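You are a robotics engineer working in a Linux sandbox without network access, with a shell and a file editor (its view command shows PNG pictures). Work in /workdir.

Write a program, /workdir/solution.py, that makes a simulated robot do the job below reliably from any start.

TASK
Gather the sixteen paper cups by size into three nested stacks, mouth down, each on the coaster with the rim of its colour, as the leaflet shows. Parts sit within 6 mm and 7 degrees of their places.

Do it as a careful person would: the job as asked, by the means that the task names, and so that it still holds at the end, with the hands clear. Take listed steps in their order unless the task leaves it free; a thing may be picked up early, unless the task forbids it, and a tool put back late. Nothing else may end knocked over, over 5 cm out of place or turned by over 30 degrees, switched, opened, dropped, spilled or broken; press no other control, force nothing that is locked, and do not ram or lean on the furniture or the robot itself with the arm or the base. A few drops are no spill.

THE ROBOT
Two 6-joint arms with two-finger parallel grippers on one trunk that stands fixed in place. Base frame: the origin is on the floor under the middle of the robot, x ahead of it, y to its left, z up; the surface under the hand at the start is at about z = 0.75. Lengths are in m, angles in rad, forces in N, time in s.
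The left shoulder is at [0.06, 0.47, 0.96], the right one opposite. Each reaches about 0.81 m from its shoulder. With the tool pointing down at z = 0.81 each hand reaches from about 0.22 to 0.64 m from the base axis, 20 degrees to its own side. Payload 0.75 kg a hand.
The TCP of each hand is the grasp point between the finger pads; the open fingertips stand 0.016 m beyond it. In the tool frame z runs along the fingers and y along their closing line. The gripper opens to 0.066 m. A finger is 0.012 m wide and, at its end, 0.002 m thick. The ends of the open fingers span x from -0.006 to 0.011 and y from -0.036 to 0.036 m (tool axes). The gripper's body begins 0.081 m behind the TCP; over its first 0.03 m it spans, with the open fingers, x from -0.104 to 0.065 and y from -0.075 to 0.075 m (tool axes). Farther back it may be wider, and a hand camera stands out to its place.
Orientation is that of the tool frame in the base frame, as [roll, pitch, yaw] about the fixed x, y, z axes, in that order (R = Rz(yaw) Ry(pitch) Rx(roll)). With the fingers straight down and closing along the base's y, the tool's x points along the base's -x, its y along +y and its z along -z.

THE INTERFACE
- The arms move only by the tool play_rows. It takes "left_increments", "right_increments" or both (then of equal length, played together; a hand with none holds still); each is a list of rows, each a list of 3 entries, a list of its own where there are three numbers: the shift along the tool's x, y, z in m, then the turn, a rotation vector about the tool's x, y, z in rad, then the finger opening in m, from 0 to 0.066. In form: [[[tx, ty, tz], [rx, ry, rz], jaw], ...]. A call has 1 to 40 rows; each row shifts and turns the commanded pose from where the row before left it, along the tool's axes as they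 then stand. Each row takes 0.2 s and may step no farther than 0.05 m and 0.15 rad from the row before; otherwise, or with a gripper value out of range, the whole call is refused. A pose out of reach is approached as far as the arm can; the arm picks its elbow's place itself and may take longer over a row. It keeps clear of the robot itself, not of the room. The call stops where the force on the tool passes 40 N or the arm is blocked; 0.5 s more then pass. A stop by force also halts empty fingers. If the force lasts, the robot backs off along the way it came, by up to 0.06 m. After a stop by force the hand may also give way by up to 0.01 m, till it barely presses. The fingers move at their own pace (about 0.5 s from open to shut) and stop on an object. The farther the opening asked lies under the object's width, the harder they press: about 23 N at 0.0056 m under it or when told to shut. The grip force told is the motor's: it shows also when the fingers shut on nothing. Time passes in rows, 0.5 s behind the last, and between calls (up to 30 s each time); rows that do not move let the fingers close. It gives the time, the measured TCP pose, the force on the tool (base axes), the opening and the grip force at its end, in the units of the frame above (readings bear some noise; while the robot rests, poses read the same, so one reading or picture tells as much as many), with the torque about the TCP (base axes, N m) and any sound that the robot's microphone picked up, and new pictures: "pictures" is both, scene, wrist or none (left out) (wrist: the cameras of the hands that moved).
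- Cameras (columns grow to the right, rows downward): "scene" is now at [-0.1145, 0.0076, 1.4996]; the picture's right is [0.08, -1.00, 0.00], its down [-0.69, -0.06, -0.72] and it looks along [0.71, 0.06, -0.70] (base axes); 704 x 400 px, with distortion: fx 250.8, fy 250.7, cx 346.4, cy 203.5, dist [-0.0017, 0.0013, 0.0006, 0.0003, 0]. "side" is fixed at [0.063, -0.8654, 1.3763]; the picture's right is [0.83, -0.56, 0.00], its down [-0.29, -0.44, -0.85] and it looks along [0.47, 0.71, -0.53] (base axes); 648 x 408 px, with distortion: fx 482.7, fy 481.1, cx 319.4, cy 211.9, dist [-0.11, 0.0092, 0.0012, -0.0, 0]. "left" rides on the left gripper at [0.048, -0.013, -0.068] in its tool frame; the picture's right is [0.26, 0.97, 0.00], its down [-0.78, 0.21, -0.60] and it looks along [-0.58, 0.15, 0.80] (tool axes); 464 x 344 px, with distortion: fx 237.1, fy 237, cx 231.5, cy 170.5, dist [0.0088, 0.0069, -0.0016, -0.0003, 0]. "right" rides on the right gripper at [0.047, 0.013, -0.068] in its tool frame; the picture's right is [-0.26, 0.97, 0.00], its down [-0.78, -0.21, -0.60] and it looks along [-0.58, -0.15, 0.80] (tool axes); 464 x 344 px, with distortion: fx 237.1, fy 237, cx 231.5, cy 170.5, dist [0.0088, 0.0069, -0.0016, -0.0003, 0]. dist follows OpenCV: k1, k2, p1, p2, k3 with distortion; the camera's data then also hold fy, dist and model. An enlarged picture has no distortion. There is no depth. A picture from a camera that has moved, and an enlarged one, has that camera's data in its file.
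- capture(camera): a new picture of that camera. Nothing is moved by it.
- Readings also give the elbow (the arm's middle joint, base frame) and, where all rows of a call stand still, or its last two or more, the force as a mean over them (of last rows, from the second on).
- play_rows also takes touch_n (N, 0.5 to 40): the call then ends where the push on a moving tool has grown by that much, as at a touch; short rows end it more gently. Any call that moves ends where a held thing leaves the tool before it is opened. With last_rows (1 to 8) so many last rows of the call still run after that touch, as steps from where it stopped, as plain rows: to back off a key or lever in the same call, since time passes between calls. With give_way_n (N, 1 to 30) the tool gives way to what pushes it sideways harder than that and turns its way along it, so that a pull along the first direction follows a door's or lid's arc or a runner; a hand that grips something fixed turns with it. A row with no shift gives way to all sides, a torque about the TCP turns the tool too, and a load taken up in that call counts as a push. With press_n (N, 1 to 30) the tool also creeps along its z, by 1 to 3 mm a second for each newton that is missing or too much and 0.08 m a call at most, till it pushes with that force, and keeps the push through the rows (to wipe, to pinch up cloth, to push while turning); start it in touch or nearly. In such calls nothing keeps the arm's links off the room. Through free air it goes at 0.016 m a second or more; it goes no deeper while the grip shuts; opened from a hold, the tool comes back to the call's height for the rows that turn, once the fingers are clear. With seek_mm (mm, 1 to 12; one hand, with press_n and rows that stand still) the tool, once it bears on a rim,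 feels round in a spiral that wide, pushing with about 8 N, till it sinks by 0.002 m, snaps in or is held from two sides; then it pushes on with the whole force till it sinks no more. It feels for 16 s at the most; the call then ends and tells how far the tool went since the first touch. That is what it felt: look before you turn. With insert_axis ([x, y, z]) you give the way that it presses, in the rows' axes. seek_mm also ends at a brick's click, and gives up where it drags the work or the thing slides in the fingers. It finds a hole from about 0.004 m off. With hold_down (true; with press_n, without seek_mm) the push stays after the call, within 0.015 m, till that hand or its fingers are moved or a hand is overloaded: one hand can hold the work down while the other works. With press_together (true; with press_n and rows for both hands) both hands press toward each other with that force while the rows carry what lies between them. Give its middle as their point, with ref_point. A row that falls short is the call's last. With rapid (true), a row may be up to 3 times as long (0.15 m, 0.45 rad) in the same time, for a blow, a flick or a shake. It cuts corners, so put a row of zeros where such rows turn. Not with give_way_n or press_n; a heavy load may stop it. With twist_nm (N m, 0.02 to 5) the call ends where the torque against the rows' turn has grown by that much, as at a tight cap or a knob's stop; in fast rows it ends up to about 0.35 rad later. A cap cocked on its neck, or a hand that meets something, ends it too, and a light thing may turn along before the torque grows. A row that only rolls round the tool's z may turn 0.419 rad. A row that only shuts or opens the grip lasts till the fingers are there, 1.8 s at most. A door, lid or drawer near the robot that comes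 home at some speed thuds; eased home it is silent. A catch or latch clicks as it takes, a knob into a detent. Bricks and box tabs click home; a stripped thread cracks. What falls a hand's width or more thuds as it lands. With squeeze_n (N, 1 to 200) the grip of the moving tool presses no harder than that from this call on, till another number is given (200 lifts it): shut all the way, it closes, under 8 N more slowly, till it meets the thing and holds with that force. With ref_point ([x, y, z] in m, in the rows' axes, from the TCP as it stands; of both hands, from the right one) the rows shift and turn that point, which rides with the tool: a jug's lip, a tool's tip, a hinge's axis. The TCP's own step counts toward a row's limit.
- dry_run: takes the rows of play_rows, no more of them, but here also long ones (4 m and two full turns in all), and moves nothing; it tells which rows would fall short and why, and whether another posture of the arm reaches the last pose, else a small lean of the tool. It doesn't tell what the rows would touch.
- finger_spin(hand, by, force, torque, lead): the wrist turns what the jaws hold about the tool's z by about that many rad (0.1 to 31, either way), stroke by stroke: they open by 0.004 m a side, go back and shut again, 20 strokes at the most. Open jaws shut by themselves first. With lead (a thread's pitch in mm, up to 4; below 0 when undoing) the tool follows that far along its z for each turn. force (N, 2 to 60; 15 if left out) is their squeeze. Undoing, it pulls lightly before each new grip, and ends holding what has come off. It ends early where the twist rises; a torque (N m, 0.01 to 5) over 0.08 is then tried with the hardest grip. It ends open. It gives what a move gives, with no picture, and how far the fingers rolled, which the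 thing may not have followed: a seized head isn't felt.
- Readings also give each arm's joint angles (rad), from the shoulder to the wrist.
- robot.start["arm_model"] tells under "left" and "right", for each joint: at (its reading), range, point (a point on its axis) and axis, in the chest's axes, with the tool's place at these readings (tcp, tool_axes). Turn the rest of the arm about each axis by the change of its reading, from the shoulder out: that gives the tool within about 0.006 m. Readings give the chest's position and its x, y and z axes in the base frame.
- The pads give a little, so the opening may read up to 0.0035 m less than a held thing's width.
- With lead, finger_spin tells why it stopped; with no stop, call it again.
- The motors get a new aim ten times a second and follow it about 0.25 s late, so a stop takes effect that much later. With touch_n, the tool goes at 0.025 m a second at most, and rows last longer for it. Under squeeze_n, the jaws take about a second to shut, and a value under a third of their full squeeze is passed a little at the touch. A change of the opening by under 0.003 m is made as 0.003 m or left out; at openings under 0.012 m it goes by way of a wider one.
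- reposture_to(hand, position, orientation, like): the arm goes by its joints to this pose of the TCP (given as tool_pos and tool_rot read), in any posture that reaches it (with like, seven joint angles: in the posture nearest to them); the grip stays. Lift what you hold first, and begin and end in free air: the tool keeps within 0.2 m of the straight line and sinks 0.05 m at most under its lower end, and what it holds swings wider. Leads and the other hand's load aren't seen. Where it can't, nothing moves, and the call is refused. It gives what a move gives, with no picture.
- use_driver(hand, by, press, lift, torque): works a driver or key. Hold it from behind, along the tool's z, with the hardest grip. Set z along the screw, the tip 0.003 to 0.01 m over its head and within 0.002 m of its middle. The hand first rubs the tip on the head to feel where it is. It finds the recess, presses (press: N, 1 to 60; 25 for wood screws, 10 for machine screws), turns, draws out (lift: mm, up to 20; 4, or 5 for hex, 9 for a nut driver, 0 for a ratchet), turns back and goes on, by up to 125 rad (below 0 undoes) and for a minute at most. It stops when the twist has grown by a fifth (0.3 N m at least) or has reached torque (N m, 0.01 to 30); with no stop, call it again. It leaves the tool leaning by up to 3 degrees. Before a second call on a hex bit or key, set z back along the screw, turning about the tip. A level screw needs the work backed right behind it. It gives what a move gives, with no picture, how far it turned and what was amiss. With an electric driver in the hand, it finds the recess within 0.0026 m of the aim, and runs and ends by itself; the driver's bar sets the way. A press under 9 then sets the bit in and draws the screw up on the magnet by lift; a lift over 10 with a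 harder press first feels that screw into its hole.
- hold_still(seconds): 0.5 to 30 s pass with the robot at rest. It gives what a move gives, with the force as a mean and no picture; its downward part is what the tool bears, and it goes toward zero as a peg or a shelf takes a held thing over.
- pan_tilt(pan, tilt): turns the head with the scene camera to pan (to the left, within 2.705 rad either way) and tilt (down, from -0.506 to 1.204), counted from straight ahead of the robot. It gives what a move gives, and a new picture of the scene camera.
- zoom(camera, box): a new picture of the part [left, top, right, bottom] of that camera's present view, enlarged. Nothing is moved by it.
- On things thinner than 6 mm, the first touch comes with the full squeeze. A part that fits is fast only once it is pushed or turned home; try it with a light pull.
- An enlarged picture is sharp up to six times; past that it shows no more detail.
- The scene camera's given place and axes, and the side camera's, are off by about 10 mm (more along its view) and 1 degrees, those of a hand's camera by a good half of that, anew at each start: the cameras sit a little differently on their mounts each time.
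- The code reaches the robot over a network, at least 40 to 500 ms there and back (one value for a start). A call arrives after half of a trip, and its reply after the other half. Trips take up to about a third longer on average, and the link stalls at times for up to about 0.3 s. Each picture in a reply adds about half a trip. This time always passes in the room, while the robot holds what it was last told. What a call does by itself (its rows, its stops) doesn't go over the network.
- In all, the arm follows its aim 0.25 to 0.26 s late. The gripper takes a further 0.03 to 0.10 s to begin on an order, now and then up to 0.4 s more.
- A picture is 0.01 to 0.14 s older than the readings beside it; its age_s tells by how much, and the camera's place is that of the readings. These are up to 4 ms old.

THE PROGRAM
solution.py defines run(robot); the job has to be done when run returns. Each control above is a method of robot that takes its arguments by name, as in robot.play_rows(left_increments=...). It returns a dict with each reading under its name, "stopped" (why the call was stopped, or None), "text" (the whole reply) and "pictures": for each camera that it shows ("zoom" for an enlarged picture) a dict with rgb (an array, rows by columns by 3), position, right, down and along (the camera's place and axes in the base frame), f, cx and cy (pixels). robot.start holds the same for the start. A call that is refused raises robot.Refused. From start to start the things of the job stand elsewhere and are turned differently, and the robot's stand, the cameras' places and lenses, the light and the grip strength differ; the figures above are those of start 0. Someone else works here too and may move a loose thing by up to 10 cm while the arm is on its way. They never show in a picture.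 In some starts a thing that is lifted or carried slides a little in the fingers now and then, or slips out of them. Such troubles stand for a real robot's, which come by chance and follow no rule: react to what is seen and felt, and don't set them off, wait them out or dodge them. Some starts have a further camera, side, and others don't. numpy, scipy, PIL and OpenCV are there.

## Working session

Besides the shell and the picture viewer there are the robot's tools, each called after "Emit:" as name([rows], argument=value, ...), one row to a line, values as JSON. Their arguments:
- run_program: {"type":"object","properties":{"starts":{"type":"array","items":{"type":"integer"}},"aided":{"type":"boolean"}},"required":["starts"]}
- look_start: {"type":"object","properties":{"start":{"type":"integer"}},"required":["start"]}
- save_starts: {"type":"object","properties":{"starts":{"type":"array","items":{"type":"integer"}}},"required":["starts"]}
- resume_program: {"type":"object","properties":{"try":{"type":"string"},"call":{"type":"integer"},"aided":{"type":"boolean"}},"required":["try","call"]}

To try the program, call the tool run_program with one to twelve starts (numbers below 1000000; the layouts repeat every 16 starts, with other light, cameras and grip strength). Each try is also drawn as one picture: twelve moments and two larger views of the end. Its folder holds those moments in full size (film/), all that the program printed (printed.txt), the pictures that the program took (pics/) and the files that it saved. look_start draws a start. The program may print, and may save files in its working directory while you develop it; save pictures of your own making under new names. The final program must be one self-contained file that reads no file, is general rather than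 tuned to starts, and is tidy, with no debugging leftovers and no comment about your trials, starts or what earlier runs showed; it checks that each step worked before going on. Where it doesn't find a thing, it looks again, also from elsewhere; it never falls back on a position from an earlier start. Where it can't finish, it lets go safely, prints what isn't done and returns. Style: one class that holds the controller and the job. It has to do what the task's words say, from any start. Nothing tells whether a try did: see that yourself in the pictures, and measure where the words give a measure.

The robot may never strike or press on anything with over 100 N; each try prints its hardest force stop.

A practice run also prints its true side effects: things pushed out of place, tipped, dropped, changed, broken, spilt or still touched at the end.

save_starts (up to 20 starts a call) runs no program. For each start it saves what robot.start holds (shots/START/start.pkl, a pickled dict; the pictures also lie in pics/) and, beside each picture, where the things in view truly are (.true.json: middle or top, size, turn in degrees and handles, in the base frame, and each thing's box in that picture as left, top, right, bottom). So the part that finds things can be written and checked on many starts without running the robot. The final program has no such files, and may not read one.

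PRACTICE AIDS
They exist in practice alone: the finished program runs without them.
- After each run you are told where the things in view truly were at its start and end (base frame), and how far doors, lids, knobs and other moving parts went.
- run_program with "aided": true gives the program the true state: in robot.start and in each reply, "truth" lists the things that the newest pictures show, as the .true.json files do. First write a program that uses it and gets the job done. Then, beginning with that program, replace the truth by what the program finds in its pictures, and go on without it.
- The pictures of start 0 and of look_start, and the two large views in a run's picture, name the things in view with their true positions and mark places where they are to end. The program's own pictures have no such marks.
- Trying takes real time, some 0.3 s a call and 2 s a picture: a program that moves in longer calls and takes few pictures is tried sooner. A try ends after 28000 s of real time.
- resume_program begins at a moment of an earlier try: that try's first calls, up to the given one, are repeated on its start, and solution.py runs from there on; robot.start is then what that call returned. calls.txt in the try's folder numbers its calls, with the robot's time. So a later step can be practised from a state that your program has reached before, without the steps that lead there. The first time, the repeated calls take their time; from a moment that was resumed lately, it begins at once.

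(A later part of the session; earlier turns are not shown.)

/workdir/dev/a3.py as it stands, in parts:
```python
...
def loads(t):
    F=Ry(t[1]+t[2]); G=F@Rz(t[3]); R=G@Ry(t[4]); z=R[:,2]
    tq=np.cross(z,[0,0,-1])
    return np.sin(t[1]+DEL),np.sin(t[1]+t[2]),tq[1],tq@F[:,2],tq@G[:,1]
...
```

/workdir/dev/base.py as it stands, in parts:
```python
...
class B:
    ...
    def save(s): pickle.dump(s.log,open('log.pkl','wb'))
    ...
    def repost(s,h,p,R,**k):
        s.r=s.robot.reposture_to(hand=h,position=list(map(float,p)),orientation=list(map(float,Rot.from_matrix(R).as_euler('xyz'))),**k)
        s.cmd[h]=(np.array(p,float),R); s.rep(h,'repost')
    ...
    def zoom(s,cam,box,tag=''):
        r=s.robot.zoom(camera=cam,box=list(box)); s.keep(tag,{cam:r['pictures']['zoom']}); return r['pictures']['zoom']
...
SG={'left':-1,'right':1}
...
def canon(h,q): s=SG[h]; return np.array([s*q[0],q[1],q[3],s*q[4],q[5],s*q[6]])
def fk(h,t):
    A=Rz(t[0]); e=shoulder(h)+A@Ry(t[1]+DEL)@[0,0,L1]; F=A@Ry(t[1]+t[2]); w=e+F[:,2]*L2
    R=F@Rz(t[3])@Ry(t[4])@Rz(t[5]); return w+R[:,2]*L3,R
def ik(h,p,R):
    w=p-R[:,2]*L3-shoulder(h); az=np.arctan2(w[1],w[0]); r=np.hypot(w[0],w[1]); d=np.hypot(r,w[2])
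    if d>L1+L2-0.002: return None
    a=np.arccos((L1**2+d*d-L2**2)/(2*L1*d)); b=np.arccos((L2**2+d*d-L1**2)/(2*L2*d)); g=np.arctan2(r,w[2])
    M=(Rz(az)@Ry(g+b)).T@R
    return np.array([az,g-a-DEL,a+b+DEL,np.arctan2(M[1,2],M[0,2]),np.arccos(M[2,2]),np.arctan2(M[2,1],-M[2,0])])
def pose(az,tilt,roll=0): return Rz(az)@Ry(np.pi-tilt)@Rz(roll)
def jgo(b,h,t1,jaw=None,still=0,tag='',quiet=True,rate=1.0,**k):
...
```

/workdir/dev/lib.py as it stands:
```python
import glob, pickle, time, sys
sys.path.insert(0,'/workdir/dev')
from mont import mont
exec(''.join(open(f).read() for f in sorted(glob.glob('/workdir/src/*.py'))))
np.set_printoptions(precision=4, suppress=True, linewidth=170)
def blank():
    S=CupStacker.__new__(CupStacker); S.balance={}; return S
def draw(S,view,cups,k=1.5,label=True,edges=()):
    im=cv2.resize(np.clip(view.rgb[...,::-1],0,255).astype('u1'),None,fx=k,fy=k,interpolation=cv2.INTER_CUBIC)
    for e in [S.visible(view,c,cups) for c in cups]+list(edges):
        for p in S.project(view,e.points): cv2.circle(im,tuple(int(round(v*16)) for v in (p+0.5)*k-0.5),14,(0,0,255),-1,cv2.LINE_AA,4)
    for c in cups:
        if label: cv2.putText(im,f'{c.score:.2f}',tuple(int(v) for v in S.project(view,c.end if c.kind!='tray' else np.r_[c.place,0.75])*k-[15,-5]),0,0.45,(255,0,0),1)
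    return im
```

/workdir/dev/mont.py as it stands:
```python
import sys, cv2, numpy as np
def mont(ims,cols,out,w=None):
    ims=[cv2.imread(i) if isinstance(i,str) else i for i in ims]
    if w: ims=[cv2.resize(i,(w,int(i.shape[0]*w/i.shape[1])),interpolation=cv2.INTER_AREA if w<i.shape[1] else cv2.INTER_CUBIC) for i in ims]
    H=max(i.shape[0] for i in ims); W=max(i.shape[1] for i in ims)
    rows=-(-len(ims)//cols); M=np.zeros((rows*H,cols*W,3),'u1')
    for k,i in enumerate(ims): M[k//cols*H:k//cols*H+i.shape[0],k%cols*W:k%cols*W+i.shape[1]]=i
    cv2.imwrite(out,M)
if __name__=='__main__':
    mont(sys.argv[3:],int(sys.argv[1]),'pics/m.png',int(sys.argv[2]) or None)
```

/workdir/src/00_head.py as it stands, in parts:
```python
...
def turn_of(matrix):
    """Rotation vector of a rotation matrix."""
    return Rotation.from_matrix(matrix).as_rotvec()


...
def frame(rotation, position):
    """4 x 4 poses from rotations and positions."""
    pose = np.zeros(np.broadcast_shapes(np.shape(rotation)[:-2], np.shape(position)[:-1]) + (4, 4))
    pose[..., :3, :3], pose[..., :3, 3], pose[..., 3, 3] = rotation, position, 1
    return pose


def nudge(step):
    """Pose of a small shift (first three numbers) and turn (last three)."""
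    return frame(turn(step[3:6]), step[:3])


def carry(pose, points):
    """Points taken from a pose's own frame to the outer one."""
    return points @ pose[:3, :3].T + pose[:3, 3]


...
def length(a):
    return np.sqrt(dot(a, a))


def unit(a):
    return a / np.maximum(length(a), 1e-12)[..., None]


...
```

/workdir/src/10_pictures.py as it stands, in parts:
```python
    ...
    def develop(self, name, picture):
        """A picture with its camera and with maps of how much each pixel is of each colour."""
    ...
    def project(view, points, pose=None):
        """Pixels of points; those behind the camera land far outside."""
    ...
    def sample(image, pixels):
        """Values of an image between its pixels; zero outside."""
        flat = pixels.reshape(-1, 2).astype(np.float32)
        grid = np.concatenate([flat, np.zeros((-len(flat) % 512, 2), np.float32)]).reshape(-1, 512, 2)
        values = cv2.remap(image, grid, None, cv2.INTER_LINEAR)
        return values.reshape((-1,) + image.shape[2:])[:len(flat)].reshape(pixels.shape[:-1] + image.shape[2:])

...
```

View /workdir/pics/m.png

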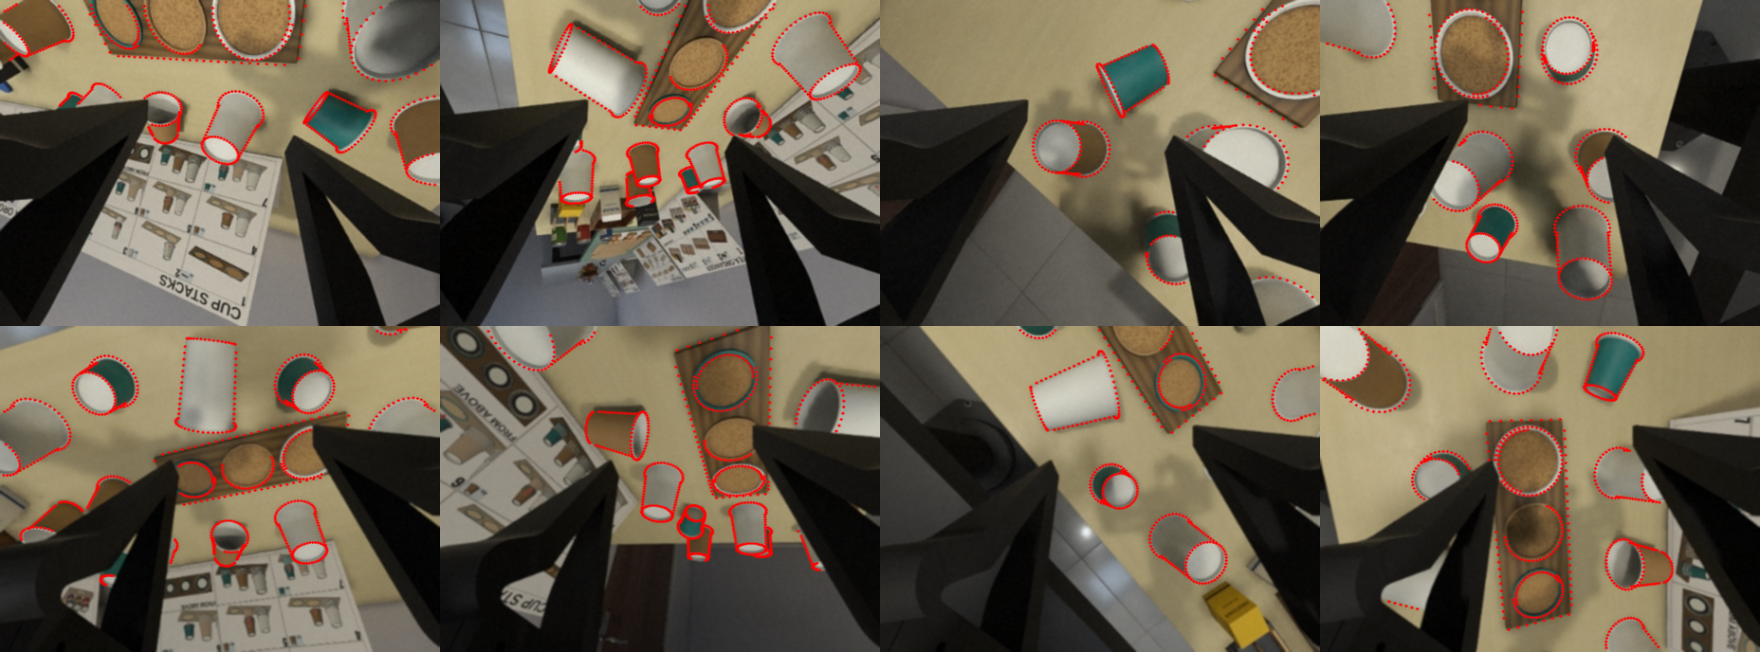

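```bash
cd /workdir; cat > dev/t5.py <<'E'
exec(open('/workdir/dev/base.py').read())
exec(open('/workdir/dev/lib.py').read())
exec('def loads'+open('dev/a3.py').read().split('def loads')[1].split('D=[]')[0])
res=pickle.load(open('dev/wrist0.pkl','rb'))
def tool(r,h): return frame(Rot.from_euler('xyz',r[h+'_tool_rot']).as_matrix(),np.array(r[h+'_tool_pos']))
G={}
for r in res: G.setdefault((r['s'],r['h']),[]).append(r)
for k,g in G.items():
    M=[np.linalg.inv(tool(r['r'],r['h']))@r['told'] for r in g]
    m=frame(Rot.from_matrix([x[:3,:3] for x in M]).mean().as_matrix(),np.mean([x[:3,3] for x in M],0))
    if k[0]<3: print(k,m[:3,3],turn_of(m[:3,:3]),np.std([x[:3,3] for x in M],0))
    for r in g:
        T=r['told']@np.linalg.inv(m); r['m']=m; r['t']=ik(r['h'],T[:3,3],T[:3,:3]); r['ld']=loads(r['t'])
        q=canon(r['h'],r['r'][r['h']+'_joint angles']); r['t']=q+(r['t']-q+np.pi)%(2*np.pi)-np.pi
def pred(r,x,use):
    ld=r['ld']; t=r['t']+x[12:18]
    tq=np.array([0,ld[0]*0.6+ld[1]*0.45+ld[2]*0.12,ld[1]*0.45+ld[2]*0.12,ld[3]*0.12,ld[4]*0.12,0])
    t=t+x[18:24]*tq+x[24:30]*np.tanh((r['cmd']-r['t']-[0,-0.024,-0.005,0,0,0])/0.003)+x[31:37]*np.sin(r['t'])+x[37:43]*np.cos(r['t'])+x[43:49]*(r['t']-[0,0,1.5,0,1,0])
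    p,R=fk(r['h'],t); c=np.array([0.48,-0.08,0.75])
    T=frame(np.eye(3),c)@nudge(x[:6])@frame(R,(p-c))@nudge(x[6:12])@r['m']
    T[:3,3]=c+(T[:3,3]-c)*(1+x[30]); return T
def resid(g,x,use):
    out=[]
    for r in g:
        T=pred(r,x,use); d=np.r_[T[:3,3]-r['pose'][:3,3],turn_of(T[:3,:3]@r['pose'][:3,:3].T)]
        out.append(d)
    return np.array(out)
Z=1e-7
for name,sag,bl,sc,harm,gain in (('offs',Z,Z,Z,Z,Z),('sag',0.1,Z,Z,Z,Z),('sag+scale',0.1,Z,0.02,Z,Z),('sag+bl',0.1,0.01,0.02,Z,Z),('sag+harm',0.1,Z,0.02,0.02,Z),('sag+gain',0.1,Z,0.02,Z,0.02)):
    X=[];Rr=[]
    for k,g in G.items():
        prior=[0.02]*3+[0.003,0.003,0.02]+[0.005]*3+[0.01]*3+[0.03]*6+[sag]*6+[bl]*6+[sc]+[harm]*12+[gain]*6
        x,_=fit(lambda x:(resid(g,x,0)/([0.0007]*3+[0.002]*3)).ravel(),np.zeros(49),prior,2); X.append(x); Rr.append(resid(g,x,0))
    X=np.array(X)*1000; Rr=np.concatenate(Rr)*1000
    print(name,'rms',Rr.std(0).round(2))
    if name in('sag+scale','sag+bl'):
        print(' mean',X.mean(0)[:31].round(1)); print(' sd  ',X.std(0)[:31].round(1))
        if name=='sag+scale': print(X[:,[6,7,8,9,10,11,12,13,14,15,16,17,19,20,21,22,30]].round().astype(int))
E
python3 dev/t5.py
```

```text
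(0, 'left') [ 0.0479 -0.0128 -0.0686] [-0.5447 -0.4188  1.264 ] [0.0006 0.0006 0.0002]
(0, 'right') [ 0.0476  0.0126 -0.0678] [-0.4483 -0.5819  1.7586] [0.0002 0.0003 0.0002]
(1, 'left') [ 0.0476 -0.0128 -0.0683] [-0.5434 -0.4179  1.264 ] [0.0007 0.0002 0.0002]
(1, 'right') [ 0.0475  0.0127 -0.0678] [-0.4479 -0.5826  1.7586] [0.0002 0.0002 0.0001]
(2, 'left') [ 0.0477 -0.0127 -0.0686] [-0.5439 -0.4182  1.263 ] [0.0002 0.0005 0.0001]
(2, 'right') [ 0.0475  0.0126 -0.0679] [-0.4481 -0.5825  1.7583] [0.0001 0.0003 0.0002]
offs rms [0.72 0.67 0.51 2.07 1.76 2.47]
sag rms [0.71 0.66 0.48 1.84 1.72 2.42]
sag+scale rms [0.6  0.63 0.47 1.8  1.71 2.4 ]
 mean [ 5.5  1.   1.3  0.3  0.5  2.2 -1.6 -2.2  0.7 -1.  -2.5  0.7  1.5  0.9 -5.   9.5 -1.7  6.   0.   0.1  7.4 34.9 43.6  0.  -0.  -0.   0.  -0.  -0.  -0.  -4. ]
 sd   [13.7  5.7  2.5  2.1  3.7  7.5  5.2  4.   6.2  7.4  6.2  3.3 13.9  9.5 11.  34.9 28.7 30.1  0.   4.3 17.  35.4 47.4  0.   0.   0.   0.   0.   0.   0.   3.5]
[[  3  -1  -7   1  -4   4   2   8 -15  -3 -31  36  -7  12  -8  11  -6]
 [  7  -9  -8   5  -8  -1  -6   4  -9   8   7  -5   0  17 -10  42  -3]
 [  1   1   3  -3  -7   5   8   1  -8  16  35  49  -3  24  74  27  -7]
 [  3   0  -9   4  -5   2 -12   0   0  65  16  21   1  -8  21  45  -3]
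 [  6  -4  -5  -1  10   1 -20  -5   2  49 -38  11   2   8  78  12  -4]
 [ -7   1   6  -6   6  -2   6   1   7 -20  22 -21   3 -15  64  19  -2]
 [  1   1  -5 -12   2   2 -14  -7 -11  52 -21  18  -1  17  57  51  -6]
 [-10  -4   9  19  -7   7  10  14 -18 -39 -11  62  -1  26  65  61  -1]
 [  1   4  10   1 -10  -2  18 -28  19 -21   5 -19  14 -35  71 200 -16]
 [ -2  -6   2  -1  -6  -7  15   2   5  23   1 -63  -1  -2   9  78  -3]
 [ -4  -7  -3  -4   0   1  -1   2 -16   3 -37  13   0  33 -26 -11  -5]
 [ -9  -3   5   0  -5   1 -24  12 -25  57  21  12  -2  27  69  17  -1]
 [  0  -7  -2  -6  -5  -3  24  -6   6 -30 -51 -30   2   7  -6  50  -2]
 [ -1  -3   3   7 -10   1  21  11 -10 -54  58   6  -2  -5  16   8  -2]
 [ -5   6   9 -13   9   2  -2   0  -3  34  13  21  -1   5  70  75  -4]
 [ -9  -4   4  -7   0  -2   0   6  -4  11 -15 -14  -3   7  14  11   0]]
sag+bl rms [0.51 0.53 0.41 1.61 1.7  1.52]
 mean [ 5.5  1.1  0.5  0.5 -0.   2.2 -1.7 -2.2  0.2 -1.  -2.7  0.7  1.7  2.6 -6.4  8.8 -1.1  6.3  0.   0.4  5.8 31.4 35.2  0.  -1.3 -0.6 -0.6 -0.7 -0.7 -1.4 -1.9]
 sd   [13.6  5.6  2.3  2.1  2.9  7.5  5.2  4.   6.   7.4  6.1  3.3 14.2  6.4 10.8 35.3 27.7 30.   0.   3.9 18.5 39.9 49.2  0.   1.2  0.8  0.8  1.   0.8  1.2  2.7]
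sag+harm rms [0.56 0.55 0.46 1.62 1.54 1.51]
sag+gain rms [0.59 0.58 0.45 1.74 1.61 1.7 ]
```

```bash
cd /workdir; python3 - <<'E'
s=open('dev/t5.py').read().split('Z=1e-7')[0]
s+='''
Z=1e-7; out=[]
for k,g in G.items():
    prior=[0.02]*3+[0.003,0.003,0.02]+[0.005]*3+[0.008]*3+[0.015,0.015,0.015,0.035,0.035,0.035]+[0.05]*6+[0.002]*6+[0.003]+[Z]*18
    x,sp=fit(lambda x:(resid(g,x,0)/([0.0007]*3+[0.002]*3)).ravel(),np.zeros(49),prior,2)
    L=pickle.load(open(f'runs/005_start{k[0]}/log.pkl','rb')); S=blank()
    vs=[S.develop(k[1],e['pics'][k[1]]) for e in L if e['tag']=='view' and e['h']==k[1]]
    v=vs[0]; v.pose=nudge(x[6:12])@g[0]['m']; med=np.percentile([w.rgb for w in vs],80,axis=0)
    im=cv2.resize(np.clip(med[...,::-1]*1.6,0,255).astype('u1'),None,fx=4,fy=4,interpolation=cv2.INTER_CUBIC)
    cr=[]
    for sy in (-1,1):
        P=np.array([[a,sy*0.033,z] for a,z in ((-0.003,0.016),(0,0.016),(0.003,0.016),(0,0),(0.006,0),(-0.006,0))])
        u=(S.project(v,P)+0.5)*4-0.5
        for p in u: cv2.circle(im,tuple(map(int,p)),2,(0,0,255),-1)
        c=u[1].astype(int); cr.append(im[c[1]-50:c[1]+110,c[0]-100:c[0]+100])
    out.append(np.hstack(cr))
print(np.sqrt(np.diag(sp))[6:18]*1000)
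mont(out,4,'pics/m.png')
'''
open('dev/t6.py','w').write(s)
E
python3 dev/t6.py
```

```text
(0, 'left') [ 0.0479 -0.0128 -0.0686] [-0.5447 -0.4188  1.264 ] [0.0006 0.0006 0.0002]
(0, 'right') [ 0.0476  0.0126 -0.0678] [-0.4483 -0.5819  1.7586] [0.0002 0.0003 0.0002]
(1, 'left') [ 0.0476 -0.0128 -0.0683] [-0.5434 -0.4179  1.264 ] [0.0007 0.0002 0.0002]
(1, 'right') [ 0.0475  0.0127 -0.0678] [-0.4479 -0.5826  1.7586] [0.0002 0.0002 0.0001]
(2, 'left') [ 0.0477 -0.0127 -0.0686] [-0.5439 -0.4182  1.263 ] [0.0002 0.0005 0.0001]
(2, 'right') [ 0.0475  0.0126 -0.0679] [-0.4481 -0.5825  1.7583] [0.0001 0.0003 0.0002]
[ 0.3304  0.2859  1.3403  0.8336  0.8636  7.7985 11.3636  4.9799 10.1376  1.8495  3.0259  8.0285]
```

View /workdir/pics/m.png

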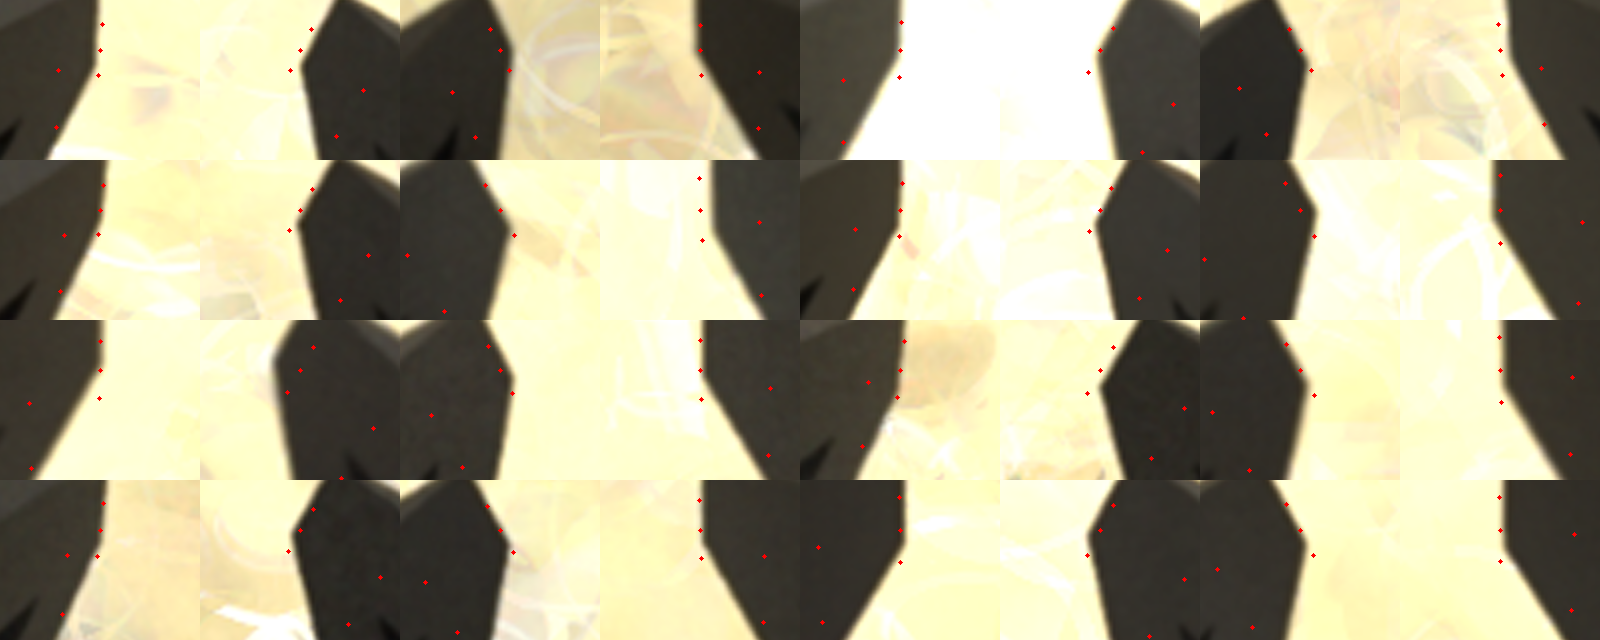

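```bash
cd /workdir; python3 - <<'E'
s=open('dev/t5.py').read().split('Z=1e-7')[0]
s+='''
Z=1e-7
for r in res:
    r['ta']=r['t']; q=canon(r['h'],r['r'][r['h']+'_joint angles']); r['tb']=q; T=tool(r['r'],r['h']); r['tc']=q+(ik(r['h'],T[:3,3],T[:3,:3])-q+np.pi)%(2*np.pi)-np.pi; r['td']=(r['tb']+r['tc'])/2
for src in ('ta','tb','tc','td'):
    Rr=[];X=[]
    for r in res: r['t']=r[src]
    for k,g in G.items():
        prior=[0.02]*3+[0.003,0.003,0.02]+[0.005]*3+[0.008]*3+[0.015,0.015,0.015,0.035,0.035,0.035]+[0.05]*6+[0.002]*6+[0.003]+[Z]*18
        x,sp=fit(lambda x:(resid(g,x,0)/([0.0007]*3+[0.002]*3)).ravel(),np.zeros(49),prior,2); Rr.append(resid(g,x,0)); X.append(x)
    print(src,(np.concatenate(Rr)*1000).std(0).round(2),(np.mean(X,0)[18:31]*1000).round(1))
for a,b in (('ta','tb'),('ta','tc'),('tb','tc')): print(a,b,np.std([r[a]-r[b] for r in res],0)*1000,np.mean([r[a]-r[b] for r in res],0)*1000)
d=pickle.load(open('shots/0/start.pkl','rb'))['arm_model']['left']; P=np.array(d['point']); print(length(P[3]-P[1]),length(P[5]-P[3]),length(d['tcp']-P[5]))
'''
open('dev/t7.py','w').write(s)
E
python3 dev/t7.py | tail -8
cat > dev/e3.py <<'E'
def run(robot):
    b=B(robot); b.q={}; b.rep=lambda *a:None
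    for h in ('left','right'):
        p=np.array([0.2,-0.5*SG[h],1.12]); R=pose(-0.2*SG[h],0.3)
        b.repost(h,p,R); b.q[h]=ik(h,p,R)
    b.r=robot.pan_tilt(pan=-0.12,tilt=0.88); c=b.r['pictures']['scene']
    h='right'; p=np.array([0.30,0.0,1.0]); d=p-c['position']; d/=np.linalg.norm(d)
    z=np.array([0,1.,0]); z-=d*(z@d); z/=np.linalg.norm(z)
    for x in (np.cross(d,z),-d,-np.cross(d,z)):
        R=np.c_[x,np.cross(z,x),z]
        t=ik(h,p,R); print(t)
        jgo(b,h,t,tag='g',still=2)
        u=project(c,p+[0,-0.09,0]); b.zoom('scene',[*(u-[80,60]),*(u+[80,60])],'grip')
        if abs(x@d)>0.9:
            jgo(b,h,t,jaw=0.03,still=3); b.zoom('scene',[*(u-[80,60]),*(u+[80,60])],'grip'); b.jaw[h]=0.066
    b.save()
E
cat dev/base.py dev/e3.py > solution.py
```

```text
ta [0.53 0.53 0.42 1.67 1.7  1.57] [ 0.   0.4  2.9 17.5 25.   0.  -1.2 -0.5 -0.5 -0.7 -0.7 -1.3 -1.2]
tb [0.53 0.54 0.48 1.73 1.8  1.73] [ 0.   0.2  2.6 18.  24.9  0.  -1.  -0.6 -0.4 -0.4 -0.5 -1.2 -1.4]
tc [0.51 0.51 0.42 1.74 1.7  1.71] [ 0.   0.4  3.6 17.1 23.2  0.  -1.1 -0.5 -0.6 -0.5 -0.7 -1.1 -1.2]
td [0.51 0.51 0.43 1.68 1.71 1.66] [ 0.   0.3  3.  16.8 23.8  0.  -1.1 -0.5 -0.5 -0.5 -0.6 -1.2 -1.3]
ta tb [1.0959 1.2788 2.4462 1.7181 1.7679 2.2993] [-0.1574 -0.8322  0.5206  0.3401  0.3319 -0.4415]
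ta tc [0.9366 1.3003 2.5294 1.5606 1.722  1.879 ] [-0.2453  0.7237 -1.4704  0.4094  0.8334 -0.4823]
tb tc [0.684  0.8861 1.3754 1.3879 1.516  1.8239] [-0.0879  1.5559 -1.991   0.0693  0.5015 -0.0408]
0.305911441433628 0.29995561338304705 0.1997166743163925
```

Emit:
run_program(starts=[3])

```text
start 3: the program ran to its end; ended at 23 s after 11 calls; force stops 0; side effects: none; picture: runs/006_start3/film.png
truly, at the start (base frame, m): 
truly, at the end (base frame, m): 
[0.8405 0.3584 2.047  2.2591 1.0626 1.4059]
[ 0.8405  0.3584  2.047   2.2591  1.0626 -0.1649]
[ 0.8405  0.3584  2.047   2.2591  1.0626 -1.7357]
```

```bash
cd /workdir; cat > dev/t8.py <<'E'
exec(open('/workdir/dev/lib.py').read())
L=pickle.load(open('runs/006_start3/log.pkl','rb')); S=blank(); out=[]
for e in [e for e in L if e['tag']=='grip'][:3:1]:
    v=S.develop('scene',e['pics']['scene']); r=e['r']; T=frame(Rotation.from_euler('xyz',r['right_tool_rot']).as_matrix(),np.array(r['right_tool_pos']))
    k=0 if abs(T[:3,0]@unit(T[:3,3]-v.pose[:3,3]))<0.5 else 1
    z,a=np.meshgrid(np.arange(0.05,-0.24,-0.0005),np.arange(0.13,-0.14,-0.0005)); P=np.zeros(z.shape+(3,)); P[...,2]=z; P[...,k]=a
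    im=np.clip(255*(S.sample(v.rgb,S.project(v,carry(T,P)))/255)**0.55,0,255).astype('u1')[...,::-1].copy()
    for zz in range(40,-240,-20): cv2.line(im,((50-zz)*2,0),((50-zz)*2,540),(0,0,255) if zz==0 else (255,150,0),1); cv2.putText(im,str(zz),((50-zz)*2-12,12),0,0.35,(0,0,0))
    for aa in range(120,-140,-20): cv2.line(im,(0,(130-aa)*2),(580,(130-aa)*2),(0,0,255) if aa==0 else (255,150,0),1); cv2.putText(im,'xy'[k]+str(aa),(0,(130-aa)*2),0,0.35,(0,0,0))
    out.append(im)
mont(out,3,'pics/m.png')
E
python3 dev/t8.py
```

```text
(no output)
```

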